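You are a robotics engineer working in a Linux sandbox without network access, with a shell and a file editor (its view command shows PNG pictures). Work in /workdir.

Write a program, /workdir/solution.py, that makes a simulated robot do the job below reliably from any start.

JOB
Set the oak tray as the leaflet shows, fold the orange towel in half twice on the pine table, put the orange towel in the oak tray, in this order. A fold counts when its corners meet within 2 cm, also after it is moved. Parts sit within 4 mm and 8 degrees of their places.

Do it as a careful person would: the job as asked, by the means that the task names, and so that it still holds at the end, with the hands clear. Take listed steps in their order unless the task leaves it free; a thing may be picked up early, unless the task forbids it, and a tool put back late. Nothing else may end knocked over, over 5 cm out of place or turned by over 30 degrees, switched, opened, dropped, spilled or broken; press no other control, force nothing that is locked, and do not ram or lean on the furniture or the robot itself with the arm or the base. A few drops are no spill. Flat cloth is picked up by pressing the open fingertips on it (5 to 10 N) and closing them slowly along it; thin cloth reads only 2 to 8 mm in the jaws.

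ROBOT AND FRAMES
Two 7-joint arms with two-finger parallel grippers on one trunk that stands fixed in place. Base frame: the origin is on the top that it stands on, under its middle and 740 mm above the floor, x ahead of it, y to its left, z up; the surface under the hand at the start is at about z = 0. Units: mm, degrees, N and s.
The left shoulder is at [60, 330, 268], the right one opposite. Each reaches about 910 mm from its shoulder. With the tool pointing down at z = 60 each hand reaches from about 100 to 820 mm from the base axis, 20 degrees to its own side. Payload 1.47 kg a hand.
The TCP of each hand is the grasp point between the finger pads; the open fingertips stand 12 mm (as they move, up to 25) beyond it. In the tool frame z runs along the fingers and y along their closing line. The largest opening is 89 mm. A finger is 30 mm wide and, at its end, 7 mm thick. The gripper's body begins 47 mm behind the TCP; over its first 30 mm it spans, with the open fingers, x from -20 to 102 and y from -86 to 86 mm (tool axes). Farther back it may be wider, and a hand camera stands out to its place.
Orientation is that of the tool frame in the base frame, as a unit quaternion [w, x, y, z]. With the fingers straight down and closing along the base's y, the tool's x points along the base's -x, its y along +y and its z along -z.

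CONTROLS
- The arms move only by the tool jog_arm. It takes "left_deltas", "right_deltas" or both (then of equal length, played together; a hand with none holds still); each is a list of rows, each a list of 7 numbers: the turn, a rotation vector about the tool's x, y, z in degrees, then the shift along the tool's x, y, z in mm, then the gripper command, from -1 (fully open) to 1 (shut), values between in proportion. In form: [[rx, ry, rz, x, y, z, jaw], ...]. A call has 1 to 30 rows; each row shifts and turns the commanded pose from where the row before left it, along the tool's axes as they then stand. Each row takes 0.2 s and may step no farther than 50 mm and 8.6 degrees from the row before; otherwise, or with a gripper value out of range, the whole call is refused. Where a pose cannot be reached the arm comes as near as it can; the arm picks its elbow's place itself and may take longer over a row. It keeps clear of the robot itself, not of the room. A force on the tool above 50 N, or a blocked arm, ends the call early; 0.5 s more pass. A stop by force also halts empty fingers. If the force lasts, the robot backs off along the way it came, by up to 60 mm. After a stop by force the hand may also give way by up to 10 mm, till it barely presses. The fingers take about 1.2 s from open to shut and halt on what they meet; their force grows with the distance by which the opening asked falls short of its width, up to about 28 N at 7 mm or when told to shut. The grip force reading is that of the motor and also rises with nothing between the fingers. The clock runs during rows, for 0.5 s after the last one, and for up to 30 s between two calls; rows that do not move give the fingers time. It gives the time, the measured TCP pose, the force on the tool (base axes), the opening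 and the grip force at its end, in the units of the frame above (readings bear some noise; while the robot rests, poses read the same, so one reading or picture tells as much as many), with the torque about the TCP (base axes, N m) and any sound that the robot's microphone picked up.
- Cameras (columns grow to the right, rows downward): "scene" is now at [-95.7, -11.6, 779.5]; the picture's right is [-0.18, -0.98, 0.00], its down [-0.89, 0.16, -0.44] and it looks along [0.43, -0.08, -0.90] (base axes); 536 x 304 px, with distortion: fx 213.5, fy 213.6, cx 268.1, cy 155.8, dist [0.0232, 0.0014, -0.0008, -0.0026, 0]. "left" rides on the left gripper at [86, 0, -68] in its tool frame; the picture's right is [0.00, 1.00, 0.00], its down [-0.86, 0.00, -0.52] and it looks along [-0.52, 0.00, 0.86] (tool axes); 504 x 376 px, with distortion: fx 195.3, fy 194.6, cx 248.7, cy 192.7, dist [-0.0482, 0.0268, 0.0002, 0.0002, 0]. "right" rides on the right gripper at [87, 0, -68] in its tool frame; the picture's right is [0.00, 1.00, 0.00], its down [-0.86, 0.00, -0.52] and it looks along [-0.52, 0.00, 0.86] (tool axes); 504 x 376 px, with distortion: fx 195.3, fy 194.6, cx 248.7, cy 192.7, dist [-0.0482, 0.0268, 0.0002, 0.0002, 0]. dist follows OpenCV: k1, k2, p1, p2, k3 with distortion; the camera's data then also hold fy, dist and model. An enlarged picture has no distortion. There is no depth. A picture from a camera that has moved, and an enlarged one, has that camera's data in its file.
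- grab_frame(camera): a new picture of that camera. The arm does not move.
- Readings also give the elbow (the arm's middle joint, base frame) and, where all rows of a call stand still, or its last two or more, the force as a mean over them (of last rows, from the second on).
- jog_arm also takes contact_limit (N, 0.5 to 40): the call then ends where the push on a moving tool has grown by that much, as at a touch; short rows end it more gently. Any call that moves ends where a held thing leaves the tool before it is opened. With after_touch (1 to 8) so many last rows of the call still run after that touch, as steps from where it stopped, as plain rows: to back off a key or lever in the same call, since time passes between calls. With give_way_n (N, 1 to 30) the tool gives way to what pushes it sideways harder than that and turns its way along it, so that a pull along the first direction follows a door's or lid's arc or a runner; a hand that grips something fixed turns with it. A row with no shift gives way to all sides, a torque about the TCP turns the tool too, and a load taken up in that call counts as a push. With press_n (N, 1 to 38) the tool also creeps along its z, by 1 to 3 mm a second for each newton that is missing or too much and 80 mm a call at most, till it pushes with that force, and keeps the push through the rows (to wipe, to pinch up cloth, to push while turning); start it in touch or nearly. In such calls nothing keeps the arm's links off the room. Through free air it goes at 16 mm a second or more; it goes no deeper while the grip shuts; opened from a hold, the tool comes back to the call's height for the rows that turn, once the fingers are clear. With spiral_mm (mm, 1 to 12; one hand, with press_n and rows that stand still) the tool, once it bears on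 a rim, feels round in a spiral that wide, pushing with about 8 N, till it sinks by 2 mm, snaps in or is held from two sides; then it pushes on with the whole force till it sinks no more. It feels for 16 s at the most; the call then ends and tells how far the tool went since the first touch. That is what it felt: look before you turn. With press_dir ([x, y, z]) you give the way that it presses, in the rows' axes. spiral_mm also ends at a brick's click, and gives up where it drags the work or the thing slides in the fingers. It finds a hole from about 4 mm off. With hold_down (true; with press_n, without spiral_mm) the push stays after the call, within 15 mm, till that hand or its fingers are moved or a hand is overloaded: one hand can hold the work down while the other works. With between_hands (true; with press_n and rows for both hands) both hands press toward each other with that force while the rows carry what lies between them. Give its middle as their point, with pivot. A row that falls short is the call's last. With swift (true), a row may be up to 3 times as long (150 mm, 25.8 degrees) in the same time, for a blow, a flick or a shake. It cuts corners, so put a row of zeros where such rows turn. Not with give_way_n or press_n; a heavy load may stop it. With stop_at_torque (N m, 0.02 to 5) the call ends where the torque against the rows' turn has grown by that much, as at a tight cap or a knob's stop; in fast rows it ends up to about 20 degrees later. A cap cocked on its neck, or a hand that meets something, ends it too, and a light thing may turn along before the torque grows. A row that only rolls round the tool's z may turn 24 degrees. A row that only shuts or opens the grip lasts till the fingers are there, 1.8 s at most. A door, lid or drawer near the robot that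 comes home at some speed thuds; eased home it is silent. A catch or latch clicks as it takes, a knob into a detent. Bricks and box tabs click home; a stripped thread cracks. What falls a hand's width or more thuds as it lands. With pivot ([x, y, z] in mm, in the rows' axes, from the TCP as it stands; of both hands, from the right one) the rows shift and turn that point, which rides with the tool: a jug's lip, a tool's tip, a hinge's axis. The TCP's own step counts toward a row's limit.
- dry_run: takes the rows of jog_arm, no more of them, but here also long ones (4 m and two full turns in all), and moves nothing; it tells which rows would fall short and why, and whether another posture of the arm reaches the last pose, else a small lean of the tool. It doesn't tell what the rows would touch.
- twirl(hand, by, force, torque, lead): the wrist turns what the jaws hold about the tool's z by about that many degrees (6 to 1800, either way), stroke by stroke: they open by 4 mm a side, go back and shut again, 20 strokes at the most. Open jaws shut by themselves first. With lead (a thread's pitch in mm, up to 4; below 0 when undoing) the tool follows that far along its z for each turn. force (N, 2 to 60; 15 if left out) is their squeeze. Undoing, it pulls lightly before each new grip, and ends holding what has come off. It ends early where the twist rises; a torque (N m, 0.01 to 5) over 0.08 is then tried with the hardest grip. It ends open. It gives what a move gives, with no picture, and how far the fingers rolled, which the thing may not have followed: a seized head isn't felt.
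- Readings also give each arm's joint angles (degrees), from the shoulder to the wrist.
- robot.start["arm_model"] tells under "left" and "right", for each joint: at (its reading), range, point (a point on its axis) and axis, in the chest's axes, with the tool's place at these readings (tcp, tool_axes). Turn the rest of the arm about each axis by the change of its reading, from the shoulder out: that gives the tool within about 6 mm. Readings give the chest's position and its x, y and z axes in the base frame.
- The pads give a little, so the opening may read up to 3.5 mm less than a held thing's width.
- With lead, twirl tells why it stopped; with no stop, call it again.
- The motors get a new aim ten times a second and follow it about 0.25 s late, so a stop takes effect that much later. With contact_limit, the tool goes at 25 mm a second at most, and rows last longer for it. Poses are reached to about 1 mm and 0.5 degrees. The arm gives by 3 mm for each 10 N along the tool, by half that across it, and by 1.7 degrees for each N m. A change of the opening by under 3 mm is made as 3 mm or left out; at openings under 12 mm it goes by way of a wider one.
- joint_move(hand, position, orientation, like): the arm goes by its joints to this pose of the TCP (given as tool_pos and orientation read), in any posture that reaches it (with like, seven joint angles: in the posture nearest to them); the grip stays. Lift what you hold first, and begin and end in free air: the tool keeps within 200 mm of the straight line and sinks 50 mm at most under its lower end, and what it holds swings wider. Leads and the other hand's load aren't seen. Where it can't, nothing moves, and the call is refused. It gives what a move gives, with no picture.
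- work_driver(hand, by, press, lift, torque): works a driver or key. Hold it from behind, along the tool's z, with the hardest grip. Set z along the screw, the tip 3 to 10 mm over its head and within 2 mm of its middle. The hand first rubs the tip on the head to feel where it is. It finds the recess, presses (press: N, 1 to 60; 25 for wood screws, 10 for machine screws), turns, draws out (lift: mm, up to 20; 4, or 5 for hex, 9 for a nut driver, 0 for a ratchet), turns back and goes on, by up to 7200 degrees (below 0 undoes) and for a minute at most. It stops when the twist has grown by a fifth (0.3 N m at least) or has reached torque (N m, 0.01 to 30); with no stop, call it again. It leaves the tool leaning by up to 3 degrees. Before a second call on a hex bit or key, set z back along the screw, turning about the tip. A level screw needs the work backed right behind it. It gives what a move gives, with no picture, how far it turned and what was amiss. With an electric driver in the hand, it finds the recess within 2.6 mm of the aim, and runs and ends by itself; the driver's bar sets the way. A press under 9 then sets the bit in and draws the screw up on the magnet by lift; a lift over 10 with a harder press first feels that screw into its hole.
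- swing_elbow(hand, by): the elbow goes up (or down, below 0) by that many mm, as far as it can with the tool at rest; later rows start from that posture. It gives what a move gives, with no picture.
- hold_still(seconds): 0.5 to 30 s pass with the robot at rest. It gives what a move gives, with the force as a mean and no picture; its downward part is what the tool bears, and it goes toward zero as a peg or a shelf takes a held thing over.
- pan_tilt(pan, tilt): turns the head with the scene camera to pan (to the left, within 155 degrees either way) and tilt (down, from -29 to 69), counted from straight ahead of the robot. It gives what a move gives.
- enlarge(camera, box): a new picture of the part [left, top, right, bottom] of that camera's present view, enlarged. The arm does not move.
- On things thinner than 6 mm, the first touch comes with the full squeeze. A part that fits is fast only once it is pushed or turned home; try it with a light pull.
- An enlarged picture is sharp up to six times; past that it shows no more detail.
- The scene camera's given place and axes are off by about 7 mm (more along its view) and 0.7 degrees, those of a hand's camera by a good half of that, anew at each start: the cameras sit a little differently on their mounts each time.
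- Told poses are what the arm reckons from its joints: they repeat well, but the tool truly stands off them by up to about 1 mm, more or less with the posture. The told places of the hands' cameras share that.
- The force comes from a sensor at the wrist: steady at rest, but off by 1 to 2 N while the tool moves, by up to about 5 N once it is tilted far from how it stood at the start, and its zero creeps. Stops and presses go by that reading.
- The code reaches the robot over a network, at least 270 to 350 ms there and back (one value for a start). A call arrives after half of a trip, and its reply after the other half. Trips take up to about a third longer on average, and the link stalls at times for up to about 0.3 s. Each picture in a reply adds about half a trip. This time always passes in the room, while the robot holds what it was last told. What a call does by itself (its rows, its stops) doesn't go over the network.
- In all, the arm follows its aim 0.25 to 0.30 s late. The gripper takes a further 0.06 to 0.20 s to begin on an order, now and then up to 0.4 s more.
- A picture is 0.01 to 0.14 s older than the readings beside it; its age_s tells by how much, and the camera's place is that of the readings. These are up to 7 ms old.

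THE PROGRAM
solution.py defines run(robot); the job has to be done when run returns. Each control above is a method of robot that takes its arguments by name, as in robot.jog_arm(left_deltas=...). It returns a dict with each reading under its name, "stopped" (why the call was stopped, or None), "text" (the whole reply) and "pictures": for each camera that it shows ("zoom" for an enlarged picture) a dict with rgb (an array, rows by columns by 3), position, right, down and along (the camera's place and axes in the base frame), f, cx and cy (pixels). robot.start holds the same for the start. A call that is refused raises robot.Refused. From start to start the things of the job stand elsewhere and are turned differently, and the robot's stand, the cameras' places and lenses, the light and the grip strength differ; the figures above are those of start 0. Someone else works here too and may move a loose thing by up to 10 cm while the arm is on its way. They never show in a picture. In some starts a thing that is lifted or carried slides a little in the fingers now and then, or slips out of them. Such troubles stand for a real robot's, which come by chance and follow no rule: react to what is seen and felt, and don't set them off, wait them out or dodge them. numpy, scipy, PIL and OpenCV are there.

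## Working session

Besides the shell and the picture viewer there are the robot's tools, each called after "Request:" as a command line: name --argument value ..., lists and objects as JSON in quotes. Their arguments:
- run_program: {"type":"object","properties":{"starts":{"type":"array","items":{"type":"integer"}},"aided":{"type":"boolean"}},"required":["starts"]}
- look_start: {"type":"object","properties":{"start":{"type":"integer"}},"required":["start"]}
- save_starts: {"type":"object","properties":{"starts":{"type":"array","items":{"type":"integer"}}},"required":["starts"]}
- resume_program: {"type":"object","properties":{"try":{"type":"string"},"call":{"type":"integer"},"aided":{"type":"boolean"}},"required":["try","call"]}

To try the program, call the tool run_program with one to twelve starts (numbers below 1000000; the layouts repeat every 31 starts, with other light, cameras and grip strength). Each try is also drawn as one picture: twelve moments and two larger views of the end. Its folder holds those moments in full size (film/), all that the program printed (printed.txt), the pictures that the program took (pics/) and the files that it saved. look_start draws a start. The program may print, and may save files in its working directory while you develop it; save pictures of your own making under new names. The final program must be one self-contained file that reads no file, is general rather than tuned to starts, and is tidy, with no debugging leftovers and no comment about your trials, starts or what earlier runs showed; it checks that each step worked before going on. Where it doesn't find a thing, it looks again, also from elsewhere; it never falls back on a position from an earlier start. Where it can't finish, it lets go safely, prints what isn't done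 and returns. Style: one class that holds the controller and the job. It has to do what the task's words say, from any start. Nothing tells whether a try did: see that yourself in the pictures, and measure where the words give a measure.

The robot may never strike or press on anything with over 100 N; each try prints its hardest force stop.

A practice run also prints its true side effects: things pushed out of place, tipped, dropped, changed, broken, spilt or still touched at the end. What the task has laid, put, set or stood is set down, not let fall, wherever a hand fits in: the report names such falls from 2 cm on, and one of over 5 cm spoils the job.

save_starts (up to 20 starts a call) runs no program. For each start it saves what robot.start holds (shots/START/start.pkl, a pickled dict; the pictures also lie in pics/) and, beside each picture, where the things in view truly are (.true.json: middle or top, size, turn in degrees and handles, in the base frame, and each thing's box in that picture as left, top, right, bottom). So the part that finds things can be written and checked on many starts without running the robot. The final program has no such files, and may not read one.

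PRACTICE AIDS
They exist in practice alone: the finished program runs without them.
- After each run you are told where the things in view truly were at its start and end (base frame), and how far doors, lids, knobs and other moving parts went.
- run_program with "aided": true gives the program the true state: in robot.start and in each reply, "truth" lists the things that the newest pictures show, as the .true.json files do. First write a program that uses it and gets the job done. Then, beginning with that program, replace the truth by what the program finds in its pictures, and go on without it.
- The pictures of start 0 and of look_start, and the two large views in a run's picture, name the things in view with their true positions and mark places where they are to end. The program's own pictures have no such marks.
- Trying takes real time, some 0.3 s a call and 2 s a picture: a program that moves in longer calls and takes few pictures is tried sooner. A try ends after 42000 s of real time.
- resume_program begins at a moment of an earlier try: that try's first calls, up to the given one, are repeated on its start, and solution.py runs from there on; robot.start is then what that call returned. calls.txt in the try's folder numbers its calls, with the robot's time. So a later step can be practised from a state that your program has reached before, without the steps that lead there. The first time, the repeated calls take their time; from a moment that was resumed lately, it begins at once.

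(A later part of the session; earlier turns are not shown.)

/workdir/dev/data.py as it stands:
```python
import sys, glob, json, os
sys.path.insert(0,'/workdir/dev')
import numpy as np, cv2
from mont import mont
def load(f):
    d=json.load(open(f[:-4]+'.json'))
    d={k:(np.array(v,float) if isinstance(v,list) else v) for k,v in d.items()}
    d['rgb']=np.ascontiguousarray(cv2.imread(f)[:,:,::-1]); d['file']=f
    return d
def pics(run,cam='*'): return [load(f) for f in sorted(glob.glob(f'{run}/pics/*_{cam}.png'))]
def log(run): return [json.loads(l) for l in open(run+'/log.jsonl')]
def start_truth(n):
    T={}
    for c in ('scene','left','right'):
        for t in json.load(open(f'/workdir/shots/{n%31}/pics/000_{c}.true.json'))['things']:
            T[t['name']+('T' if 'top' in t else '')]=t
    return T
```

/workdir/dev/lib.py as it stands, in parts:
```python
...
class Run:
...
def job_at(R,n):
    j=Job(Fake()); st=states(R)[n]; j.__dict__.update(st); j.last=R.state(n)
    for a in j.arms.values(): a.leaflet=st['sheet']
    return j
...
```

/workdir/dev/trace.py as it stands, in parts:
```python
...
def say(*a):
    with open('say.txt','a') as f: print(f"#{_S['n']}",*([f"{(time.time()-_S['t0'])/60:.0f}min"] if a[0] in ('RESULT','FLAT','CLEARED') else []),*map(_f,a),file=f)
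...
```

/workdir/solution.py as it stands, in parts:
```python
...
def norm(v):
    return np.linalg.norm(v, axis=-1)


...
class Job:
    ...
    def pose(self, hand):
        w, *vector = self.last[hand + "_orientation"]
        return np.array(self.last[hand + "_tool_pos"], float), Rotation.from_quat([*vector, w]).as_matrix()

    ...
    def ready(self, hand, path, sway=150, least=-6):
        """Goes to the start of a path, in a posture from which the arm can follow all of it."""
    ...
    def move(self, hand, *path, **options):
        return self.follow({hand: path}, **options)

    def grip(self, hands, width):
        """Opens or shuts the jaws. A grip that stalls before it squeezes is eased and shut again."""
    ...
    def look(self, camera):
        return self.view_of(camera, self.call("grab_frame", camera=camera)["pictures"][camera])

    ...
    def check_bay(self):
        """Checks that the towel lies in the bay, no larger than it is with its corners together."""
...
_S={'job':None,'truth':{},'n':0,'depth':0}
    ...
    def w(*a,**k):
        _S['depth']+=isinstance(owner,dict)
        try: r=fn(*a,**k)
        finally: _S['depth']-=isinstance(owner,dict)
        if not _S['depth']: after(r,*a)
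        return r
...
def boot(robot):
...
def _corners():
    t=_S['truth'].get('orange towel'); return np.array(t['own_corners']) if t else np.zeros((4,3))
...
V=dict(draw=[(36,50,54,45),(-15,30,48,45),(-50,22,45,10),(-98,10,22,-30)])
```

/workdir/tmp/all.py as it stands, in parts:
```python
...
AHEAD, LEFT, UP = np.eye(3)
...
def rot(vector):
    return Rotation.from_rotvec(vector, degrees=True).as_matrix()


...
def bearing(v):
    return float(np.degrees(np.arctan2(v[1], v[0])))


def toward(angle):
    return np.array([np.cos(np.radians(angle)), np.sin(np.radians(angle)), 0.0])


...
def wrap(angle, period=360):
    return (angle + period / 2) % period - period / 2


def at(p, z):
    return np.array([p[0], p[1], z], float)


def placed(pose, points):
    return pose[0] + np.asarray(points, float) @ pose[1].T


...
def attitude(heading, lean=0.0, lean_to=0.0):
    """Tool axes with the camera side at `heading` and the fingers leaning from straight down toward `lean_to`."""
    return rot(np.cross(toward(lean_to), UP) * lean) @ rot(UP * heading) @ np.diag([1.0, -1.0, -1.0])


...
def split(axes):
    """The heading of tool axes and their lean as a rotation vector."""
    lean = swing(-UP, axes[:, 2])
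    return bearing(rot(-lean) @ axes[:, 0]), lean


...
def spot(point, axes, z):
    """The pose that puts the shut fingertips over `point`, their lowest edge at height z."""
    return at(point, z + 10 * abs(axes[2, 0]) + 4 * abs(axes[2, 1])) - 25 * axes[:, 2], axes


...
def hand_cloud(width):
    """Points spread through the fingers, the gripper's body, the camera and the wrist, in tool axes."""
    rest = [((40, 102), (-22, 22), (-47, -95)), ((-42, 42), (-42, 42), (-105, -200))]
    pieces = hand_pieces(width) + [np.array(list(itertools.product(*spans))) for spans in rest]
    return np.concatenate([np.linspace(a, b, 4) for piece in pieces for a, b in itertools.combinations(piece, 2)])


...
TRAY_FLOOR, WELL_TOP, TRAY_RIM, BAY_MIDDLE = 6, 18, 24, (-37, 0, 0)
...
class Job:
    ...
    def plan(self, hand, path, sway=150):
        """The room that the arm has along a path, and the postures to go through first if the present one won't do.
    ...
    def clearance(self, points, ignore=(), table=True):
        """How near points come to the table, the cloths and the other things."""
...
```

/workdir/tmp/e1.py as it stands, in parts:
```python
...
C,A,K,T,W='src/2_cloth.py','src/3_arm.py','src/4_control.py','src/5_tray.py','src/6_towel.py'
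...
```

```bash
cd /workdir && cat dev/m_z.py dev/z.sh dev/xs.sh dev/mk.sh dev/r.sh dev/m_f.py; cat runs/097*/say.txt | tail -30
```

```text
def rep(j,tag,cam='scene'):
    j.look(cam); k=_corners(); o=_S.setdefault('order',sorted(range(4),key=lambda i:(k[i,1]>k[:,1].mean(),k[i,2]))); k=k[o]
    say('R',tag,k[0].astype(int),(k[1]-k[0]).astype(int),(k[2]-k[0]).astype(int),(k[3]-k[2]).astype(int),'2D',max(norm((a-b)[:2]) for a in k for b in k)); return k
@guarded
def run(robot):
    j=boot(robot)
    if 'draw' in V:
        span=norm(placed(j.pose('left'),25*UP)-placed(j.pose('right'),25*UP))-4; y={'right':40,'left':40+span}; stops=V['draw']
        def way(h,yy): return [j.sweep(h,yy+dy,90,[(j.edge+x+2*SIDE[h]*-(z==10),z,lean)])[0] for x,z,lean,dy in [(-90,180,45,stops[0][3]),(34,160,54,stops[0][3])]+stops]
        j.follow({h:[raised(j.pose(h),70),way(h,y[h])[0]] for h in SIDE},step=25)
        y['left']=j.pull_taut(way('left',y['left']+45)[0])-V.get('ease',5)
        j.follow({h:way(h,y[h]) for h in SIDE},step=V.get('step',25)); j.leave(SIDE,40); j.park('right')
    k=rep(j,'fold1'); m=k[:,1].mean(); start,goal=np.array([j.edge+24,m+198,0]),np.array([j.edge+19,m-198,0])
    if 'pre' in V: exec(V['pre'],{**globals(),**locals()})
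    turn = [spot([j.edge + x, goal[1] + share * (start[1] - goal[1]) + y], outstretched(*angles), z) for x, share, y, z, *angles in V.get('path',j.PAGE_TURN)]
    j.take_corners("left", start, 2, turn); rep(j,'grip')
    j.move("left", *turn[:-2], step=20); rep(j,'landed')
    exec(V['do'],{**globals(),**locals()}) if 'do' in V else j.grip_on_the_way("left", 36, [0, -12, 0])
    j.move("left", *turn[-2:], step=15); k=rep(j,'away')
    if V.get('carry'): j.lay_in_tray(np.array([goal[0],k[:,1].min()+3,0])); rep(j,'end')
#!/bin/bash
cd /workdir; dev/mk.sh m_z $1 $2; echo "$3" >> solution.py
#!/bin/bash
cd /workdir; D=runs/$(ls runs | tail -1); echo $D $(date +%H:%M); grep -v "touch\|outline\|TOWEL" $D/say.txt | cut -c1-${1:-200}; Z=$(ls $D/pics/*zoom.png 2>/dev/null); [ -n "$Z" ] && python3 dev/mont.py 2 1 $Z
#!/bin/bash
# mk.sh MAIN [RUN N] : dev build = src + trace + main (+ the job's state at my call number N of RUN, for boot())
cd /workdir; rm -f tmp/v.png; cat src/[0-8]*.py dev/trace.py dev/$1.py > solution.py
python3 - $2 $3 >> solution.py <<'P'
import sys,pickle,zlib,base64
st=None
if len(sys.argv)>2:
    f=open(f'runs/{sys.argv[1]}/states.pkl','rb')
    while True:
        try: n,s=pickle.load(f)
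        except EOFError: break
        if n>int(sys.argv[2]): break
    st=base64.b64encode(zlib.compress(pickle.dumps(s)))
print('_STATE=',st)
P
python3 -m py_compile solution.py
#!/bin/bash
# r.sh RUN : compact results of a full batch
cd /workdir; for d in runs/$1_start*; do echo "== ${d#*_}: $(grep "CLEARED\|RESULT\|SETBACK\|CRASH\|DEV STOP\|REFUS\|left the tool\|leant" $d/say.txt | sed 's/SETBACK the /!/; s/RESULT //; s/\.0\b//g; s/towel.s next corner does not lie on top/flap/; s/TEXT jog_arm.*left the tool.*/SLIP/' | cut -c1-${2:-100} | tr '\n' ';')"; done
_S['max']=8; _S['cap']=95
def fine(j,tag,*more):
    k=_corners()[_S.get('order',[0,1,2,3])]
    if tag=='fold1': say('RESULT',tag,(k[1]-k[0])[:2].round(),(k[3]-k[2])[:2].round(),'over',k[:,0].round()-740,*more)
    else: d=max(norm((a-b)[:2]) for a in k for b in k); say('RESULT',tag,int(d),(k-k[0])[1:,:2].round().astype(int),'3D',max(norm(a-b) for a in k for b in k),*more); return d
def _flat(r,j):
    k=_corners(); far=np.argsort(k[:,0])[2:].tolist(); _S['order']=sorted(range(4),key=lambda i:(k[i,1]>k[:,1].mean(),i in far)); say('FLAT')
_wrap(Job,'spread',_flat)
_wrap(Job,'set_tray',lambda r,j:say('CLEARED',j.edge,j.lane()))
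_wrap(Job,'fold_lengthwise',lambda r,j,o:fine(j,'fold1',(_corners()[_S['order']][:,1]-np.array(r)[[1,1,0,0],1]).round()))
_wrap(Job,'see_packet',lambda r,j,e:fine(j,'fold2',(r-e)[:2]))
_wrap(Job,'see_bay',lambda r,j:fine(j,'end',2*r.frame(90)[1],r.area/100))
_wrap(Job,'take_corners',lambda r,j,h,*a:(j.look(h),h=='right' and fine(j,'gripped',j.width(h))))
@guarded
def run(robot):
    j = Job(robot); u=j.work(); j.look('scene'); say('RESULT','undone',str(u))
#5 touch l [637.0, 457.7, 202.5] [-.40,-3.6,.20]
#10 R fold1 [748,16,3] [1,1,6] [10,394,-2] [3,-2,6] 2D 394
#10 TIGHT left 4.0 ([686,457,156] y-0 t136)
#17 grip [l,4.8,27.9]
#18 R grip [748,16,3] [1,1,6] [-4,374,37] [1,1,4] 2D 375
#20 R landed [746,14,3] [2,1,6] [-27,33,60] [3,-2,1] 2D 43
#23 R away [746,14,3] [2,1,5] [11,7,18] [0,-16,-11] 2D 16.0
```

```bash
cd /workdir && ls runs | tail -16; cat dev/m_y.py; grep -v "touch\|outline\|TOWEL" runs/096*/say.txt | cut -c1-200 | tail -40; tail -3 solution.py | cut -c1-400
```

```text
094_start636
094_start637
095_start623
095_start627
095_start630
095_start632
095_start637
095_start638
095_start639
095_start640
095_start641
095_start642
095_start643
095_start644
096_start640
097_start640
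@guarded
def run(robot):
    j=boot(robot); y0={h:placed(j.pose(h),25*UP)[1] for h in SIDE}; first=True
    span=norm(placed(j.pose('left'),25*UP)-placed(j.pose('right'),25*UP))-4; y={'right':40,'left':40+span}
    for name,stops in V.items():
        def way(h,yy):
            out=[]
            for x,z,lean,dy,skew,tilt in [(-90,180,45,stops[0][3],0,0),(34,160,54,*stops[0][3:])]+stops:
                s=SIDE[h]; short=(span-np.sqrt(span**2-skew**2-tilt**2))*(h=='left')
                out+=j.sweep(h,yy+dy-short,90,[(j.edge+x+min(0,s*skew),z+max(0,-s*tilt),lean)])
            return out
        try:
            j.follow({h:[raised(j.pose(h),70),way(h,y[h])[0]] for h in SIDE},step=25)
            if first: y['left']=j.pull_taut(way('left',y['left']+45)[0])-5; first=False; span=y['left']-y['right']
            j.follow({h:way(h,y[h]) for h in SIDE},step=25)
        except Setback: pass
        j.look('scene'); k=_corners(); o=_S.setdefault('order',sorted(range(4),key=lambda i:(k[i,1]>k[:,1].mean(),k[i,2]))); k=k[o]
        say('R',name,(k[1]-k[0]).astype(int),(k[3]-k[2]).astype(int),k[0].astype(int),k[2].astype(int))
#7 R base [4,3,7] [1,0,6] [760,26,-5] [763,421,0]
#10 R a1 [3,1,6] [0,2,7] [761,6,-6] [764,401,0]
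#13 R a2 [2,2,7] [-1,2,8] [761,5,-5] [765,401,-1]
#16 R b [1,-1,8] [0,0,8] [762,8,-7] [765,403,-3]
#19 R cl [1,2,8] [1,1,7] [762,25,-6] [762,422,-1]
#22 R cr [2,3,7] [-1,2,9] [762,23,-7] [765,420,-2]
#25 R e [1,1,7] [-2,1,9] [762,7,-6] [765,403,-1]
#28 R e2 [1,1,7] [-2,1,8] [763,4,-6] [765,401,-1]
#31 R dl [1,1,8] [0,0,8] [763,25,-9] [765,422,-4]
#34 R base2 [1,1,7] [-1,0,10] [762,24,-7] [767,421,-6]
    if V.get('carry'): j.lay_in_tray(np.array([goal[0],k[:,1].min()+3,0])); rep(j,'end')
_STATE= b'eJyV23902vV+x/Ek/eWPzsluuVquoi3XUpX20mu5V5wl8UstXfEHW5lXZlFDCk1DGmpCV+ot19JrccVcmYLKtWwTr9zjxYkarjINGqqJE5WqqOwoKk5x4g/sZWvwDrUMnontVW/bu/7xPt+QNp+X79fj+/3ec267Y+bti1Vt/HIHFw/PcWy2Dmwc2BBsfTGz32pzBvVtw7MGN27obV1tGZ61ybFlwMm3Zw31WAesweHvDmzZtHnb0mt6HIPWpZu29Ds3dg8Odm8LDs+9ZtDa4xgYcg5u6XEGA8HhWfzO4PCcgfVTvyXQ/Jm7gtp2S/Cm4N8EF+vb9bN3BXtPHJ613rlts7X1Rzps5wd3/8PUd2cMt18YvOyyy9Y0mr8Y+jZn0LJbq2
V=dict(draw=[(36,50,54,45),(-15,30,48,45),(-50,22,45,10),(-98,10,22,-30)])
```

```bash
cd /workdir && cat dev/trace.py | cut -c1-260
```

```text
# ---- dev-only tracing
import json, time, pickle, os, traceback
_N={'yellow':'yellow miniature','pink':'pink miniature','teal':'teal miniature','crock':'stoneware crock','cork':'wide cork','dish':'china dish','soap':'olive soap tablet','tray':'oak tray','board':'toiletries board','leaflet':'oak tray leaflet'}
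_S={'job':None,'truth':{},'n':0,'depth':0}
def _f(a):
    if isinstance(a,tuple) and len(a)==2 and getattr(a[1],'shape',0)==(3,3): return f"({_f(a[0])} y{bearing(a[1][:,0]):.0f} t{angle_between(a[1][:,2],UP):.0f})"
    if isinstance(a,np.ndarray): return '['+','.join(_f(x) for x in a)+']' if a.size<13 else '..'
    if isinstance(a,(list,tuple)): return '['+','.join(_f(x) for x in a)+']' if len(a)<8 else '..'
    if isinstance(a,dict): return '{'+','.join(f'{k}:{_f(x)}' for k,x in a.items())+'}'
    if isinstance(a,(float,np.floating)): return ('%.2f'%a if abs(a)<1 else '%.1f'%a if abs(a)<30 else '%.0f'%a).replace('0.','.',int(abs(a)<1))
    return str(a) if isinstance(a,(str,int,bool,np.bool_,np.integer,type(None))) else '_'
def say(*a):
    with open('say.txt','a') as f: print(f"#{_S['n']}",*([f"{(time.time()-_S['t0'])/60:.0f}min"] if a[0] in ('RESULT','FLAT','CLEARED') else []),*map(_f,a),file=f)
def _err(name,pose):
    t=_S['truth'].get(_N[name])
    return t and ('err',(pose[0]-t['centre'])[:2+(name in PARTS)].round(1),'' if SHAPES[name].round else wrap(bearing(pose[1][:,0])-t['yaw'],90),t['tilt'])
def towel(tag=''):
    t=_S['truth'].get('orange towel')
    if t: k=np.array(t['own_corners']); say('TOWEL',tag,k.astype(int),t['lies_open'],'top',int(t['top_z']),'d',[int(norm(k[i]-k[j])) for i,j in ((0,1),(1,2),(2,3),(3,0),(0,2),(1,3))]); return k
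_call=Job.call
def _logged(self,name,**kw):
    _S['job']=self
    if time.time()-_S.setdefault('t0',time.time())>60*_S.get('cap',1e3): raise RuntimeError('dev stop')
    try: r=_call(self,name,**kw)
    except self.robot.Refused as e: _S['n']+=1; say('REFUSED',name,str(e)[:200]); raise
    _S['n']+=1
    _S['truth'].update({t['name']:t for t in r.get('truth',[]) if 'top' not in t})
    with open('log.jsonl','a') as f: f.write(json.dumps({'call':name,'n':_S['n'],'camera':kw.get('camera'),'mount':self.mount,**{k:v for k,v in r.items() if k not in ('pictures','text')}},default=lambda a:a.tolist())+'\n')
    pickle.dump((_S['n'],dict({k:v for k,v in self.__dict__.items() if k not in ('robot','last','arms','lens')},cloth=np.int16(self.cloth[::3]),sheet=np.float32(self.arms['left'].leaflet))),open('states.pkl','ab'))
    extra=[l[:130] for l in r['text'].split('\n') if not l.startswith(('time_s','left_','right_','chest','head pan','taken','hardest','stops so')) and 'joints allow' not in l and 'times; it' not in l and 'as much as was asked' not in l]
    if extra: say('TEXT',name,extra)
    if 'contact_limit' in kw and r['stopped'] or 'press_n' in kw: h='left' if 'left_deltas' in kw else 'right'; say('touch',h[0],str(r[h+'_tool_pos']),r[h+'_force'])
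    return r
Job.call=_logged
def _wrap(owner,name,after):
    fn=owner[name] if isinstance(owner,dict) else getattr(owner,name,None)
    if fn is None: return
    def w(*a,**k):
        _S['depth']+=isinstance(owner,dict)
        try: r=fn(*a,**k)
        finally: _S['depth']-=isinstance(owner,dict)
        if not _S['depth']: after(r,*a)
        return r
    owner.__setitem__(name,w) if isinstance(owner,dict) else setattr(owner,name,w)
_name=lambda sh:[k for k,v in SHAPES.items() if v is sh][0]
def _draw(tag,sh,views,pose):
    v=views[-1]; im=v.rgb[:,:,::-1].copy(); im[v.clear==0]=im[v.clear==0]//4*3+np.uint8([60,0,0])
    for q in v.project(sh.outline(pose,v.pose[0],120)[0]): cv2.circle(im,tuple(int(x) for x in q*16),20,(0,0,255),-1,cv2.LINE_AA,4)
    cv2.imwrite(f"o{_S['n']:03d}_{tag}_{_name(sh)}.jpg",im)
for _k in ('search','locate'): _wrap(globals(),_k,lambda r,n,v,*a:(say('search' if len(v)>1 else 'refine',n,r[0],r[1],*(_err(n,r[1]) or ())),_draw('search',SHAPES[n],v,r[1])))
_wrap(globals(),'refine',lambda r,sh,v,p,*a:(say('refine',_name(sh),r[0],r[1][0]-p[0],angle_between(r[1][1][:,2],p[1][:,2]),*(_err(_name(sh),r[1]) or ())),_draw('refine',sh,v,r[1])))
_wrap(globals(),'colour_vote',lambda r,c,v,p:len(p)==1 and r.mean()<.2 and say('vote',r.mean(),p.mean(1)[0]))
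_wrap(globals(),'calibrate',lambda r,v:say('calib',r))
_wrap(Job,'choose',lambda r,s,n,*a:r and say('choose',n,r[0],compose(s.where[n],r[1]),r[2],compose(r[3],r[1])))
_wrap(Job,'grip',lambda r,s,hs,w:w==0 and say('grip',*[(h[0],s.width(h),s.last[h+'_gripper_force']) for h in hs]))
_wrap(Job,'seated',lambda r,s,n:say('seated',n,r,compose(inverse(s.seat(n)),s.where[n])))
_wrap(Job,'inspect_tray',lambda r,s:say('tray',s.where['tray'],*(_err('tray',s.where['tray']) or ())))
_ready=Job.ready
def _r(self,hand,path,sway=150,**k):
    room,p=self.plan(hand,path,sway)
    if room<6: say('TIGHT',hand,room,path[0])
    _ready(self,hand,path,sway,**k)
Job.ready=_r
_init=Setback.__init__
def _sb(self,m):
    say('SETBACK',m[:110]); _init(self,m); _S[m]=_S.get(m,0)+1
    if _S[m]>_S.get('max',2): raise RuntimeError('dev stop')
Setback.__init__=_sb
def save(j,tag): pickle.dump({k:v for k,v in j.__dict__.items() if k in ('mount','where','opening')},open(f"state_{tag}.pkl",'wb')); say('SAVED',tag)
def guarded(main):
    def run(robot):
        try: main(robot)
        except Setback: pass
        except Exception: say('CRASH '+traceback.format_exc()[-500:] if 'dev stop' not in traceback.format_exc()[-12:] else 'DEV STOP')
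    return run
def boot(robot):
    import base64,zlib
    robot.start['pictures']={h:robot.grab_frame(camera=h)['pictures'][h] for h in SIDE}; _S['n']+=2
    for h in SIDE: open('log.jsonl','a').write(json.dumps({'call':'grab_frame','n':1+(h=='right'),'camera':h,**{k:v for k,v in robot.start.items() if k.startswith(('left_','right_'))}})+'\n')
    j=Job(robot); j.look('scene')
    if _STATE:
        st=pickle.loads(zlib.decompress(base64.b64decode(_STATE)))
        for a in j.arms.values(): a.leaflet=st['sheet']
        j.__dict__.update(st)
    else:
        for n,full in _N.items():
            t=_S['truth'].get(full)
            if t: j.where[n]=(np.array(t['centre'])*[1,1,n in PARTS],rot(UP*(t['yaw']-90*(n in('board','leaflet')))))
    return j
def _corners():
    t=_S['truth'].get('orange towel'); return np.array(t['own_corners']) if t else np.zeros((4,3))
_oi=Outline.__init__
def _o(self,views,height,*a,**k):
    _oi(self,views,height,*a,**k); K=_corners(); lo=np.r_[self.points.min(0)[:2]-25]; hi=self.points.max(0)[:2]+25
    G=np.stack(np.meshgrid(np.arange(hi[0],lo[0],-1.),np.arange(hi[1],lo[1],-1.),float(height),indexing='ij'),-1)[:,:,0]
    im=sample(views[-1].rgb,views[-1].project(G))[:,:,::-1].copy(); P=lambda p:np.int32((hi-p[...,:2])[...,::-1])
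    cv2.polylines(im,[P(self.points)],True,(255,0,0),1)
    for i,c in enumerate(K): cv2.circle(im,tuple(P(c).tolist()),2,(0,160,0),-1); cv2.putText(im,str(i),tuple((P(c)+[3,-3]).tolist()),0,.4,(0,120,0),1)
    for p,d,an in self.tips(): cv2.line(im,tuple(P(p).tolist()),tuple(P(p+15*toward(d)).tolist()),(255,255,255),1)
    cv2.imwrite(f"c{_S['n']:03d}.jpg",im); f,h=self.frame(90)
    say('outline',int(self.area/100),2*h,float(np.median(sample(views[-1].redness(),views[-1].project(self.inside[None]+height*UP)))),f[0][:2],bearing(f[1][:,0]),'tips',[(int(an),int(norm(K[:,:2]-p[:2]).argmin()),(K[norm(K[:,:2]-p[:2]).argmin()]-p)[:2]@rot(UP*
Outline.__init__=_o
def _tl(r,views):
    K=_corners(); ims=[]; low=K[K[:,2].argmin()]
    say('tail',r,'true',low)
    for v in views:
        im=v.rgb[:,:,::-1].copy(); p=hanging_patch(v); im[p[:,1],p[:,0],0]=160
        if r is not None: cv2.circle(im,tuple(np.int32(np.clip(v.project(r),-9,999)).tolist()),3,(0,255,0),1)
        ims.append(im)
    cv2.imwrite(f"t{_S['n']:03d}.jpg",np.hstack(ims))
_wrap(globals(),'lowest_corner',_tl)
_wrap(Job,'take_diagonal',lambda r,s,*a:towel('caught %d'%r))
def clear_table(j):
    j.survey(); j.level_camera(); T=_S['truth']
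    for n in PARTS[:4]:
        if j.where[n][0][0]>372 and j.where[n][0][1]>j.lane()-50: j.set_part(n)
    j.park('right')
```

```bash
cd /workdir && for d in runs/095_start*; do echo "== ${d#*_}: $(grep "RESULT" $d/say.txt | sed 's/RESULT //; s/\.0\b//g; s/^#[0-9]* [0-9]*min //' | cut -c1-100 | tr '\n' ';')"; done
```

```text
== start623: fold1 [2,.00] [5,1] over [17,19,21,26] [-1,-1,-4,-3];fold2 17 [[3,0],[2,8],[4,-9]] 3D 27.3 [.00,-6.1];gripped 13 [[4,-4],[7,-1],[7,-12]] 3D 22.7 9.6;end 16 [[1,-2],[2,4],[3,-12]] 3D 20.5 [206,138] 270;undone [];
== start627: fold1 [2,-3] [8,-1] over [17,19,19,27] [1,-2,-2,-3];fold2 17 [[1,-2],[-4,7],[0,-10]] 3D 29.1 [.00,-6];gripped 12 [[2,-5],[-1,-2],[1,-12]] 3D 21.7 9.1;end 15 [[-4,0],[6,2],[-9,-1]] 3D 21.9 [199,137] 256;undone [];
== start630: 
== start632: fold1 [5,2] [1,2] over [15,20,23,24] [-.00,2,-.00,2];fold2 21 [[4,1],[5,10],[5,-11]] 3D 30 [.00,-9.6];gripped 17 [[8,-4],[10,0],[8,-15]] 3D 27 9.2;end 20 [[0,-3],[7,-3],[-13,-1]] 3D 21 [207,138] 263;undone [];
== start637: 
== start638: fold1 [1,2] [-1,1] over [22,23,25,24] [1,3,.00,1];fold2 19 [[1,1],[-3,3],[-8,-16]] 3D 22 [.00,-14.2];gripped 16 [[6,-1],[5,-2],[-2,-15]] 3D 24.3 8.8;end 18 [[0,-1],[1,3],[-16,8]] 3D 19.9 [205,141] 263;undone [];
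== start639: fold1 [3,-1] [7,.00] over [16,19,21,28] [-.00,-1,-.00,-.00];fold2 16 [[3,-1],[-8,6],[-1,-9]] 3D 31 [.00,-7.6];gripped 11 [[4,-3],[-5,-2],[-2,-11]] 3D 19.5 9.1;end 13 [[-1,1],[7,9],[-6,7]] 3D 23 [198,132] 252;undone [];
== start640: fold1 [3,3] [.00,1] over [18,21,25,25] [-2,1,-3,-2];fold2 20 [[2,2],[1,9],[-7,-10]] 3D 24.7 [.00,-6];gripped 17 [[5,0],[10,2],[0,-12]] 3D 20.8 9.2;end 22 [[0,0],[7,1],[-14,8]] 3D 23.5 [205,139] 263;undone [];
== start641: fold1 [7,-1] [6,.00] over [14,21,21,27] [-.00,-1,-.00,-.00];fold2 17 [[6,-1],[5,9],[7,-8]] 3D 33 [.00,-5.6];gripped 15 [[9,-4],[11,0],[11,-11]] 3D 23.8 9.5;end 15 [[-2,0],[7,2],[-8,0]] 3D 22.2 [198,134] 253;undone [];
== start642: fold1 [2,.00] [6,-1] over [16,18,22,28] [.00,.00,1,.00];fold2 12 [[2,0],[-3,6],[1,-6]] 3D 25.9 [.00,-5.6];gripped 10 [[2,-3],[4,-1],[5,-9]] 3D 18.2 9.5;end 13 [[-2,1],[9,2],[-4,-2]] 3D 22.9 [196,130] 243;undone [];
== start643: fold1 [4,-1] [7,-2] over [15,19,22,29] [-.00,-1,-.00,-2];fold2 15 [[4,0],[-10,7],[-1,-6]] 3D 28.7 [.00,-7.1];gripped 13 [[13,-3],[2,-1],[7,-8]] 3D 20 8.7;end 17 [[-5,-2],[4,13],[-9,5]] 3D 25 [198,133] 253;undone [];
== start644: fold1 [3,.00] [7,1] over [15,18,19,26] [-1,-1,-2,-1];fold2 17 [[2,-1],[1,10],[5,-7]] 3D 26.9 [.00,-5.3];gripped 12 [[7,-3],[8,1],[9,-9]] 3D 21.2 9.7;end 17 [[-4,-2],[8,-3],[-9,-4]] 3D 21.7 [200,138] 259;undone [];
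```

```bash
cd /workdir && cat src/0_geometry.py; cat src/3_arm.py
```

```text
"""Sets the oak tray as the leaflet shows, folds the orange towel twice and lays it in the tray.

Lengths are mm, angles degrees. A pose is a pair (position, axes) in the base frame.
"""
import contextlib
import itertools

import cv2
import numpy as np
from scipy.ndimage import gaussian_filter1d, minimum_filter1d
from scipy.optimize import least_squares
from scipy.signal import correlate
from scipy.spatial import KDTree
from scipy.spatial.transform import Rotation

SHOULDER = {"left": np.array([60.0, 330.0, 268.0]), "right": np.array([60.0, -330.0, 268.0])}
SIDE = {"left": -1, "right": 1}
FULL_OPEN = 88.8
TOWEL = 395, 275
AHEAD, LEFT, UP = np.eye(3)


class Setback(Exception):
    """A step did not work; it may be tried again."""


# ---------------------------------------------------------------- geometry

def other(hand):
    return "left" if hand == "right" else "right"


def rot(vector):
    return Rotation.from_rotvec(vector, degrees=True).as_matrix()


def rotvec(matrix):
    return Rotation.from_matrix(matrix).as_rotvec(degrees=True)


def norm(v):
    return np.linalg.norm(v, axis=-1)


def unit(v):
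    return np.asarray(v, float) / np.maximum(norm(v), 1e-9)[..., None]


def bearing(v):
    return float(np.degrees(np.arctan2(v[1], v[0])))


def toward(angle):
    return np.array([np.cos(np.radians(angle)), np.sin(np.radians(angle)), 0.0])


def angle_between(a, b):
    return np.degrees(np.arccos(np.clip((unit(a) * unit(b)).sum(-1), -1, 1)))


def swing(a, b):
    """The shortest rotation vector that takes direction a to b."""
    return unit(np.cross(a, b)) * angle_between(a, b)


def wrap(angle, period=360):
    return (angle + period / 2) % period - period / 2


def at(p, z):
    return np.array([p[0], p[1], z], float)


def placed(pose, points):
    return pose[0] + np.asarray(points, float) @ pose[1].T


def within(pose, points):
    return (np.asarray(points, float) - pose[0]) @ pose[1]


def compose(outer, inner):
    return placed(outer, inner[0]), outer[1] @ inner[1]


def inverse(pose):
    return -pose[0] @ pose[1], pose[1].T


def raised(pose, by):
    return pose[0] + by * UP, pose[1]


def attitude(heading, lean=0.0, lean_to=0.0):
    """Tool axes with the camera side at `heading` and the fingers leaning from straight down toward `lean_to`."""
    return rot(np.cross(toward(lean_to), UP) * lean) @ rot(UP * heading) @ np.diag([1.0, -1.0, -1.0])


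def carrying(along, lean):
    """Tool axes that hold the folded towel by its corners, its short edge at `along` and its diagonal downward."""
    return rot(toward(along + 25) * lean) @ attitude(along + 25, 33, along + 25)


def outstretched(rise, lean, heading=0.0):
    """Tool axes with the fingers leaning to the left and then raised toward the front."""
    return rot(UP * heading) @ rot(LEFT * -rise) @ attitude(0, lean, 90)


def split(axes):
    """The heading of tool axes and their lean as a rotation vector."""
    lean = swing(-UP, axes[:, 2])
    return bearing(rot(-lean) @ axes[:, 0]), lean


def tip_length(width):
    """How far the fingertips stand beyond the TCP at this opening."""
    return float(np.interp(width, [0, 20, 30, 40, 50, 70, FULL_OPEN], [24.5, 25.1, 24.8, 24.1, 22.7, 18.6, 12.1]))


def spot(point, axes, z):
    """The pose that puts the shut fingertips over `point`, their lowest edge at height z."""
    return at(point, z + 10 * abs(axes[2, 0]) + 4 * abs(axes[2, 1])) - 25 * axes[:, 2], axes


def ring(z, x, y=None, corner=None):
    """A circle of radius x, or a rounded rectangle with half sides x and y, at height z."""
    y, corner = (x, x) if y is None else (y, corner)
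    angles = np.radians(np.arange(5, 360, 10))
    c, s = np.cos(angles), np.sin(angles)
    return np.c_[np.sign(c) * (x - corner) + corner * c, np.sign(s) * (y - corner) + corner * s, np.full(36, z)]


def along_loop(loop, count):
    """Evenly spaced points round a closed polygon, and its direction at each."""
    sides = np.roll(loop, -1, 0) - loop
    ends = np.cumsum(norm(sides))
    marks = (np.arange(count) + 0.5) * ends[-1] / count
    i = np.searchsorted(ends, marks)
    return loop[i] + sides[i] - unit(sides[i]) * (ends[i] - marks)[:, None], unit(sides[i])


def hand_pieces(width):
    """Convex pieces of the fingers and the gripper's body, in tool axes."""
    tip, half = tip_length(width), width / 2
    pad = [(x, half + y, tip - back) for back, wide, thick in ((0, 10, 7), (30, 15, 14))
           for x in (-wide, wide) for y in (0, thick)]
    link = pad[4:] + [(x, y, -47) for x in (-17, 17) for y in (0.7 * half, 0.5 * half + 64)]
    body = list(itertools.product((-20, 40), (-60, 60), (-47, -77)))
    return [np.array(piece) * [1, side, 1] for piece in (pad, link) for side in (1, -1)] + [np.array(body, float)]


def hand_cloud(width):
    """Points spread through the fingers, the gripper's body, the camera and the wrist, in tool axes."""
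    rest = [((40, 102), (-22, 22), (-47, -95)), ((-42, 42), (-42, 42), (-105, -200))]
    pieces = hand_pieces(width) + [np.array(list(itertools.product(*spans))) for spans in rest]
    return np.concatenate([np.linspace(a, b, 4) for piece in pieces for a, b in itertools.combinations(piece, 2)])


SIDEWAYS = attitude(80, 75, 80)


# ---------------------------------------------------------------- arm kinematics

class Arm:
    """One arm's kinematics, worked out for many postures (rows of joint angles) at once."""

    def __init__(self, hand, model):
        self.hand = hand
        self.zero, self.range, self.points, self.axes, self.tcp = (
            np.array(model[key], float) for key in ("at", "range", "point", "axis", "tcp"))
        self.range[3, 0] = 23  # the controller stretches the elbow no farther
        self.comfort = self.range.copy()  # keeps the upper arm off the trunk and the wrist off its singularity
        self.comfort[[0, 1, 5], [0, 1, 0]] = -15, 66 if hand == "right" else 52, 3
        self.tool_axes = np.array(model["tool_axes"]).T
        self.leaflet = np.array([[0.0, 0.0, -1e4]])

    def forward(self, postures):
        turn, shift, points, axes = np.eye(3)[None].repeat(len(postures), 0), SHOULDER[self.hand] * UP, [], []
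        for point, axis, change in zip(self.points, self.axes, (postures - self.zero).T):
            points.append(turn @ point + shift)
            axes.append(turn @ axis)
            turn = turn @ rot(change[:, None] * axis)
            shift = points[-1] - turn @ point
        return turn @ self.tcp + shift, turn @ self.tool_axes, np.stack(points, 1), np.stack(axes, 1)

    def reach(self, postures, pose, rounds):
        """The least joint changes toward a pose, as the robot's own controller makes them, and what is left."""
        postures = postures.copy()
        for _ in range(rounds):
            tcp, tool, points, axes = self.forward(postures)
            miss = np.c_[pose[0] - tcp, rotvec(pose[1] @ tool.transpose(0, 2, 1))]
            rates = np.concatenate([np.radians(np.cross(axes, tcp[:, None] - points)), axes], 2)
            step = (rates @ np.linalg.solve(rates.transpose(0, 2, 1) @ rates + 1e-3 * np.eye(6), miss[..., None]))[..., 0]
            postures += step / np.maximum(1, abs(step).max(1, keepdims=True) / 25)
        return postures, abs(miss).max(1)

    def postures(self, pose):
        out = bearing(pose[0] - SHOULDER[self.hand])
        roll = SIDE[self.hand] * wrap(out - split(pose[1])[0])
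        seeds = np.array([[first, second, 0.8 * wrap(SIDE[self.hand] * out - first), 100, fifth, 50, roll - fifth]
                          for first in range(10, 171, 10) for second in (-85, -35, 40) for fifth in (-80, 0, 80)], float)
        found, miss = self.reach(seeds, pose, 16)
        found = wrap(found[miss < 0.5])
        found = found[(found[:, 0] > 0) & (self.margin(found) > 0)]
        return found[np.unique(np.round(found / 4), axis=0, return_index=True)[1]]

    def room(self, postures):
        """The least margin to the leaflet or the table."""
        tcp, tool, points, axes = self.forward(postures)
        along, inward = SIDE[self.hand] * axes[:, 2], SIDE[self.hand] * axes[:, 1]
        sheet = (self.leaflet - points[0, 0]).T
        a, b, c = along @ sheet, inward @ sheet, np.cross(along, inward) @ sheet
        upper_arm = np.sqrt((a - a.clip(0, 290)) ** 2 + (b - b.clip(0, 85)) ** 2 + c ** 2).min(1) - 62
        links = np.stack([points[:, 3], points[:, [3, 5]].mean(1), points[:, 5], points[:, 6] - 97 * tool[:, :, 2]], 1)
        forearm = norm(links[:, :, None] - self.leaflet).min((1, 2)) - 75
        wrist = norm((tcp - 130 * tool[:, :, 2])[:, None] - self.leaflet).min(1) - 50
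        return np.min([upper_arm, forearm, wrist, links[..., 2].min(1) - 140], 0)

    def margin(self, postures):
        """The least margin to a joint's stop, which counts heavily once it is used up, or to the end of its comfort.

        The right arm, which reaches across, has little margin once its elbow is no longer free to swing outward.
        """
        hard, soft = (np.minimum(postures - low, high - postures).min(1) for low, high in (self.range.T, self.comfort.T))
        if self.hand == "right":
            soft = np.minimum(soft, np.maximum(36 - postures[:, 1], 0.5))
        return np.minimum(10 * (hard - 1), soft)

    def rehearse(self, postures, poses):
        """The least room, and the least margin to a joint's stop, on the way through the poses from each posture."""
        margins, used_up = [], np.minimum(self.margin(postures), 0)
        for pose in poses:
            postures, miss = self.reach(postures, pose, 3)
            margins.append([self.room(postures), np.where(miss > 3, -miss - 20, self.margin(postures) - used_up)])
        return np.min(margins, 0)


def coordinates(hand, pose, roll=0.0):
    """A pose as position, heading and lean, the heading unwound to where the wrist can roll."""
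    heading, lean = split(pose[1])
    middle = bearing(pose[0] - SHOULDER[hand]) - SIDE[hand] * roll
    return np.r_[pose[0], middle + wrap(heading - middle), lean]


def tracks(starts, paths, step, turn):
    """Each hand's path cut into small steps, the hands passing their waypoints together."""
    rows = {hand: [starts[hand]] for hand in paths}
    for goals in zip(*paths.values()):
        ends = {hand: coordinates(hand, goal) for hand, goal in zip(paths, goals)}
        gaps = [ends[hand] - rows[hand][-1] for hand in paths]
        count = int(max(max(norm(gap[:3]) / step, (abs(gap[3]) + norm(gap[4:])) / turn) for gap in gaps)) + 1
        for hand in paths:
            rows[hand] += list(np.linspace(rows[hand][-1], ends[hand], count + 1)[1:])
    return {hand: [(row[:3], rot(row[4:]) @ attitude(row[3])) for row in rows[hand]] for hand in paths}
```

```bash
cd /workdir && cat dev/lib.py | cut -c1-220; for s in 640 632 638 644; do echo $s; grep -n "RESULT gripped" runs/095_start$s/say.txt | cut -c1-40; tail -22 runs/095_start$s/calls.txt | cut -c1-70 | head -14; done 2>&1 | head -40
```

```text
import sys, glob, json, pickle, time
sys.path.insert(0,'/workdir/dev')
from data import *
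open('/workdir/tmp/all.py','w').write(''.join(open(_f).read() for _f in sorted(glob.glob('/workdir/src/[0-9]*.py'))))
exec(compile(open('/workdir/tmp/all.py').read(),'/workdir/tmp/all.py','exec'))
np.set_printoptions(precision=1,suppress=True,linewidth=200)
NAMES={'yellow':'yellow miniature','pink':'pink miniature','teal':'teal miniature','crock':'stoneware crock','cork':'wide cork','dish':'china dish','soap':'olive soap tablet','tray':'oak tray','board':'toiletries board',
CAM=(np.array([86.5,0,-68]),np.array([[0,1,0],[-.856,0,-.517],[-.517,0,.856]]).T)
def view(p,x,full=None,width=88.8):
    q=full or p; tool=compose((q['position'],np.c_[q['right'],q['down'],q['along']]),inverse(CAM))
    return View(p,x,[placed(tool,k) for k in hand_pieces(width)])
def draw(v,items,crop=None,size=250):
    im=v.rgb[:,:,::-1].copy(); im[v.clear==0]=im[v.clear==0]//2+np.uint8([100,0,0]); o=np.zeros(2); k=1
    if crop is not None:
        c=v.project(crop[0]); r=norm(v.project(crop[0]+crop[1]*v.pose[1][:,0])-c); k=size/2/r; o=c-r
        im=cv2.warpAffine(im,np.array([[k,0,-k*o[0]],[0,k,-k*o[1]]]),(size,size),flags=cv2.INTER_CUBIC)
    for sh,pose in items:
        for q in (v.project(sh.outline(pose,v.pose[0],70)[0])-o)*k: cv2.circle(im,tuple(np.int32(q*16)),14,(0,0,255),-1,cv2.LINE_AA,4)
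    return im
class Run:
    def __init__(s,d):
        s.d=d if d.startswith('runs') else 'runs/'+d; s.log={r['n']:r for r in log(s.d)}
        fs=[f for f in sorted(glob.glob(s.d+'/pics/*.png'),key=lambda f:int(f.split('/')[-1].split('_')[0])) if not f.split('/')[-1].startswith('000_')]
        ns=[n for n,r in s.log.items() if r['call'] in ('grab_frame','enlarge')]
        s.files=dict(zip(ns,fs))
    def state(s,n): return [r for k,r in s.log.items() if k<=n and 'left_tool_pos' in r][-1]
    def pose(s,n,h):
        r=s.state(n); w,*v=r[h+'_orientation']; return np.array(r[h+'_tool_pos']),Rotation.from_quat([*v,w]).as_matrix()
    def view(s,n,mount=None):
        c=s.log[n]['camera']; m=np.array(s.log[max(s.log)]['mount'][c]) if mount is None else mount
        return View(load(s.files[n]),m,[placed(s.pose(n,c),k) for k in hand_pieces(s.state(n)[c+'_width'])] if c!='scene' else [])
    def truth(s,n,name):
        return [t for k,r in s.log.items() if k<=n for t in r.get('truth',[]) if t['name']==NAMES.get(name,name) and 'top' not in t][-1]
def states(R):
    f=open(R.d+'/states.pkl','rb'); S={}
    while True:
        try: n,s=pickle.load(f); S[n]=s
        except EOFError: return S
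def cases(pattern,kind='search',names=PARTS,last=260):
    import re
    for d in sorted(glob.glob('runs/'+pattern)):
        R=Run(d); S=states(R); seen=set()
        for l in open(d+'/say.txt'):
            m=re.match(r'#(\d+) '+kind+r' (\w+)',l)
            if m and 24<int(m[1])<last and m[2] in names and R.log[int(m[1])]['call']=='enlarge':
                n,name=int(m[1]),m[2]; t=R.truth(n,name); key=(name,*t['centre'],len(S[n]['set']))
                if key in seen: continue
                seen.add(key); vs=[R.view(k) for k in [k for k in R.files if k<=n][-2 if kind=='search' else -1:]]
                for p in S[n]['set']*(name=='tray')+list(S[n]['held'][:1] if S[n]['held'] else ()):
                    for v in vs[-1:] if S[n]['held'] and p==S[n]['held'][0] else vs: v.hide(placed(S[n]['where'][p],SHAPES[p].points))
                yield d[5:],n,name,vs,t
class Fake:
    Refused=KeyError
    def __init__(s): s.start=pickle.load(open('/workdir/shots/0/start.pkl','rb'))
def job_at(R,n):
    j=Job(Fake()); st=states(R)[n]; j.__dict__.update(st); j.last=R.state(n)
    for a in j.arms.values(): a.leaflet=st['sheet']
    return j
def rectify(v,pose,xs,ys,z):
    G=np.stack(np.meshgrid(xs,ys,float(z),indexing='ij'),-1)[:,:,0]; return sample(v.rgb,v.project(placed(pose,G)))[:,:,::-1].copy()
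640
180:#474 36min RESULT gripped 17 [[5,0],
470 981.0 s jog_arm
471 982.9 s jog_arm
472 984.2 s jog_arm
473 986.1 s jog_arm
474 986.4 s grab_frame
475 990.4 s jog_arm
476 996.4 s jog_arm
477 1001.5 s jog_arm
478 1003.0 s jog_arm
479 1006.3 s jog_arm
480 1007.9 s jog_arm
481 1008.2 s grab_frame
482 1013.5 s jog_arm
483 1013.8 s grab_frame
632
239:#623 51min RESULT gripped 17 [[8,-4]
619 1357.9 s jog_arm
620 1359.8 s jog_arm
621 1361.1 s jog_arm
622 1362.8 s jog_arm
623 1363.2 s grab_frame
624 1367.3 s jog_arm
625 1373.2 s jog_arm
626 1378.3 s jog_arm
627 1380.3 s jog_arm
628 1383.4 s jog_arm
629 1385.0 s jog_arm
630 1385.4 s grab_frame
631 1390.7 s jog_arm
632 1391.1 s grab_frame
638
198:#559 48min RESULT gripped 16 [[6,-1]
555 1148.2 s jog_arm
556 1150.0 s jog_arm
557 1151.3 s jog_arm
558 1153.0 s jog_arm
559 1153.3 s grab_frame
560 1157.3 s jog_arm
```

```bash
cd /workdir && cat > tmp/mir.py <<'E'
exec(open("dev/lib.py").read())
import re
def ways(self,m):
    tray=self.where['tray']; stops=(215, 305), (230, 235), (165, 185), (70, 108), (20, 51), (0, 23)
    C=lambda along,lean: rot(toward(along+25*m)*lean*m)@attitude(along+25*m,33,along+25*m)
    for lean,along in itertools.product((28,),bearing(tray[1][:,0])+np.array([180,0])):
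        end=placed(tray,BAY_MIDDLE)+rot(UP*along)@[52,-68*m,0]
        way=[spot(end-back*toward(along-63*m),C(along,lean if z<120 else 28),z) for back,z in stops]
        c=self.clearance(np.concatenate([placed(pose, hand_cloud(30)) for pose in way[-2:]]))
        position, axes = way[-1]
        out = [(position - back * axes[:, 2] + z * UP, axes) for back, z in ((32, 0), (37, 45))]
        yield round(wrap(along)),round(c),round(self.plan('right',way+out+[(at(position,190),attitude(split(axes)[0]))],60)[0])
for d in sorted(glob.glob('runs/095*')+glob.glob('runs/088*')):
    m=re.findall(r'#(\d+) \S+ RESULT gripped',open(d+'/say.txt').read())
    if not m: continue
    R=Run(d); j=job_at(R,int(m[-1])+1); j.cloth=np.zeros((0,3))
    print(d[-3:],j.where['tray'][0][:2].round(),round(bearing(j.where['tray'][1][:,0])),list(ways(j,1)),'|',list(ways(j,-1)))
E
python3 tmp/mir.py
```

```text
310 [ 565. -261.] 83 [(-97, 12, 4), (83, 12, -57)] | [(-97, 12, -71), (83, 12, 22)]
311 [ 560. -212.] -173 [(7, 12, 22), (-173, 12, -112)] | [(7, 12, 6), (-173, 12, -35)]
312 [ 578. -213.] 90 [(-90, 12, 7), (90, 12, -602)] | [(-90, 12, -98), (90, 12, 24)]
313 [ 601. -251.] 178 [(-2, 12, 26), (178, 12, -138)] | [(-2, 12, 3), (178, 12, -831)]
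314 [ 577. -181.] 89 [(-91, 12, 1), (89, 12, -580)] | [(-91, 12, -642), (89, 12, 24)]
318 [ 575. -161.] 80 [(-100, 12, -77), (80, 12, -56)] | [(-100, 12, -90), (80, 12, 25)]
323 [ 569. -219.] 94 [(-86, 12, 13), (94, 12, -634)] | [(-86, 12, -71), (94, 12, 25)]
335 [ 574. -187.] 92 [(-88, 12, 6), (92, 12, -595)] | [(-88, 12, -85), (92, 12, 25)]
337 [ 593. -157.] -94 [(86, 12, -379), (-94, 12, -42)] | [(86, 12, 21), (-94, 12, -129)]
340 [ 576. -196.] 89 [(-91, 12, 4), (89, 12, -598)] | [(-91, 12, -102), (89, 12, 25)]
623 [ 601. -249.] 178 [(-2, 12, 26), (178, 12, -113)] | [(-2, 12, 3), (178, 12, -61)]
627 [ 557. -190.] 88 [(-92, 12, 2), (88, 12, -651)] | [(-92, 12, -114), (88, 12, 23)]
632 [ 574. -148.] 89 [(-91, 12, -5), (89, 12, -558)] | [(-91, 12, -635), (89, 12, 23)]
638 [ 557. -137.] 94 [(-86, 12, 3), (94, 12, -69)] | [(-86, 12, -658), (94, 12, 24)]
639 [ 578. -134.] 91 [(-89, 12, 2), (91, 12, -68)] | [(-89, 12, -118), (91, 12, 23)]
640 [ 571. -187.] 86 [(-94, 12, -11), (86, 12, -52)] | [(-94, 12, -104), (86, 12, 23)]
641 [ 561. -165.] 87 [(-93, 12, -22), (87, 12, -53)] | [(-93, 12, -84), (87, 12, 22)]
642 [ 563. -157.] -91 [(89, 12, -511), (-91, 12, -56)] | [(89, 12, 22), (-91, 12, -284)]
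643 [ 565. -259.] -83 [(97, 12, -56), (-83, 12, 11)] | [(97, 12, 24), (-83, 12, -114)]
644 [ 576. -161.] 88 [(-92, 12, -10), (88, 12, -570)] | [(-92, 12, -95), (88, 12, 23)]
```

```bash
cd /workdir && cat > dev/m_w.py <<'E'
def rep(j,tag,cam='scene',along=0):
    j.look(cam); k=_corners(); o=_S.setdefault('order',np.argsort(k@j.pose('right')[1][:,1]*np.sign(j.pose('right')[1][2,1])).tolist()); k=k[o]
    say('R',tag,o,k[0].astype(int),((k[1:]-k[0])@rot(UP*along)).astype(int),'2D',max(norm((a-b)[:2]) for a in k for b in k),'3D',max(norm(a-b) for a in k for b in k)); return k
@guarded
def run(robot):
    j=boot(robot); rep(j,'hang'); m=V.get('m',-1); j.cloth=np.zeros((0,3))
    tray=j.where['tray']; stops=V.get('stops',((215, 305), (230, 235), (165, 185), (70, 108), (20, 51), (0, 23)))
    C=lambda along,lean: rot(toward(along+25*m)*lean*m)@attitude(along+25*m,V.get('pitch',33),along+25*m); W=[]
    for along in bearing(tray[1][:,0])+np.array([180,0]):
        end=placed(tray,BAY_MIDDLE)+rot(UP*along)@[52,-68*m,0]
        way=[spot(end-back*toward(along-63*m),C(along,V.get('lean',28) if z<120 else 28),z) for back,z in stops]
        position, axes = way[-1]
        way+=[(position - back * axes[:, 2] + z * UP, axes) for back, z in ((32, 0), (37, 45))]+[(at(position,190),attitude(split(axes)[0]))]
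        W.append((j.plan('right',way,60)[0],along,way))
    room,along,way=max(W,key=lambda w:w[0]); say('room',room,along,j.clearance(np.concatenate([placed(pose, hand_cloud(30)) for pose in way[-5:-3]])))
    j.ready('right',way,sway=60,least=-10); j.move('right',*way[1:-3],step=20); rep(j,'laid','right',along)
    j.grip(['right'],30); j.move('right',*way[-3:],step=15); rep(j,'end','right',along); j.check_bay(); rep(j,'end','right',along)
E
cat > dev/w.sh <<'E'
#!/bin/bash
cd /workdir; dev/mk.sh m_w $1 $2; echo "$3" >> solution.py
E
chmod +x dev/w.sh; dev/w.sh 095_start640 475 'V=dict(lean=28)'
```

```text
(no output)
```

Request:
resume_program --try "095_start640" --call 475 --aided true

```text
start 640: the program ran to its end; ended at 1014 s after 14 calls; force stops 0; side effects: none; picture: runs/098_start640/film.png
truly, at the start (base frame, mm): oak tray middle [570.0, -185.0, 12.0], turned 86.0 degrees; teal miniature middle [354.0, 74.0, 44.0], turned 29.0 degrees; pink miniature middle [349.0, 167.0, 44.0], turned -28.0 degrees; yellow miniature middle [415.0, 87.0, 36.0], turned -83.0 degrees; stoneware crock middle [338.0, -32.0, 31.0], turned 91.0 degrees; wide cork middle [340.0, -102.0, 19.0], turned 91.0 degrees; china dish middle [298.0, -246.0, 20.0], turned 98.0 degrees; olive soap tablet middle [362.0, -168.0, 19.0], turned -12.0 degrees; orange towel middle [570.0, 265.0, 22.0], its own corners [[562.0, 339.0, 3.0], [465.0, 237.0, 15.0], [657.0, 211.0, 3.0], [564.0, 329.0, 78.0]], 29% lying open; pine table top [340.0, -10.0, 0.0], turned -90.0 degrees; oak tray top [567.0, -223.0, 6.0], turned 86.0 degrees; toiletries board middle [339.0, -52.0, 4.0], turned 91.0 degrees; oak tray leaflet middle [174.0, 16.0, 133.0], turned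 90.0 degrees
truly, at the end (base frame, mm): oak tray middle [570.0, -185.0, 12.0], turned 86.0 degrees; teal miniature middle [549.0, -93.0, 42.0], turned 25.0 degrees; pink miniature middle [510.0, -89.0, 42.0], turned -31.0 degrees; yellow miniature middle [470.0, -87.0, 42.0], turned -88.0 degrees; stoneware crock middle [597.0, -96.0, 29.0], turned 87.0 degrees; wide cork middle [598.0, -95.0, 55.0], turned 87.0 degrees; china dish middle [668.0, -101.0, 18.0], turned 86.0 degrees; olive soap tablet middle [668.0, -101.0, 31.0], turned -94.0 degrees; orange towel middle [568.0, -212.0, 23.0], its own corners [[456.0, -168.0, 28.0], [478.0, -167.0, 28.0], [484.0, -168.0, 34.0], [464.0, -161.0, 14.0]], 24% lying open; pine table top [340.0, -10.0, 0.0], turned -90.0 degrees; oak tray top [568.0, -223.0, 6.0], turned 86.0 degrees; yellow t-shirt middle [606.0, -442.0, 31.0], its own corners (two of the hem, then the upper outer ends) [[574.0, -453.0, 9.0], [600.0, -460.0, 1.0], [664.0, -528.0, 1.0], [579.0, -342.0, 2.0]], the middle of its top edge [649.0, -425.0, 2.0], 22% lying open; toiletries board middle [339.0, -52.0, 4.0], turned 91.0 degrees
```

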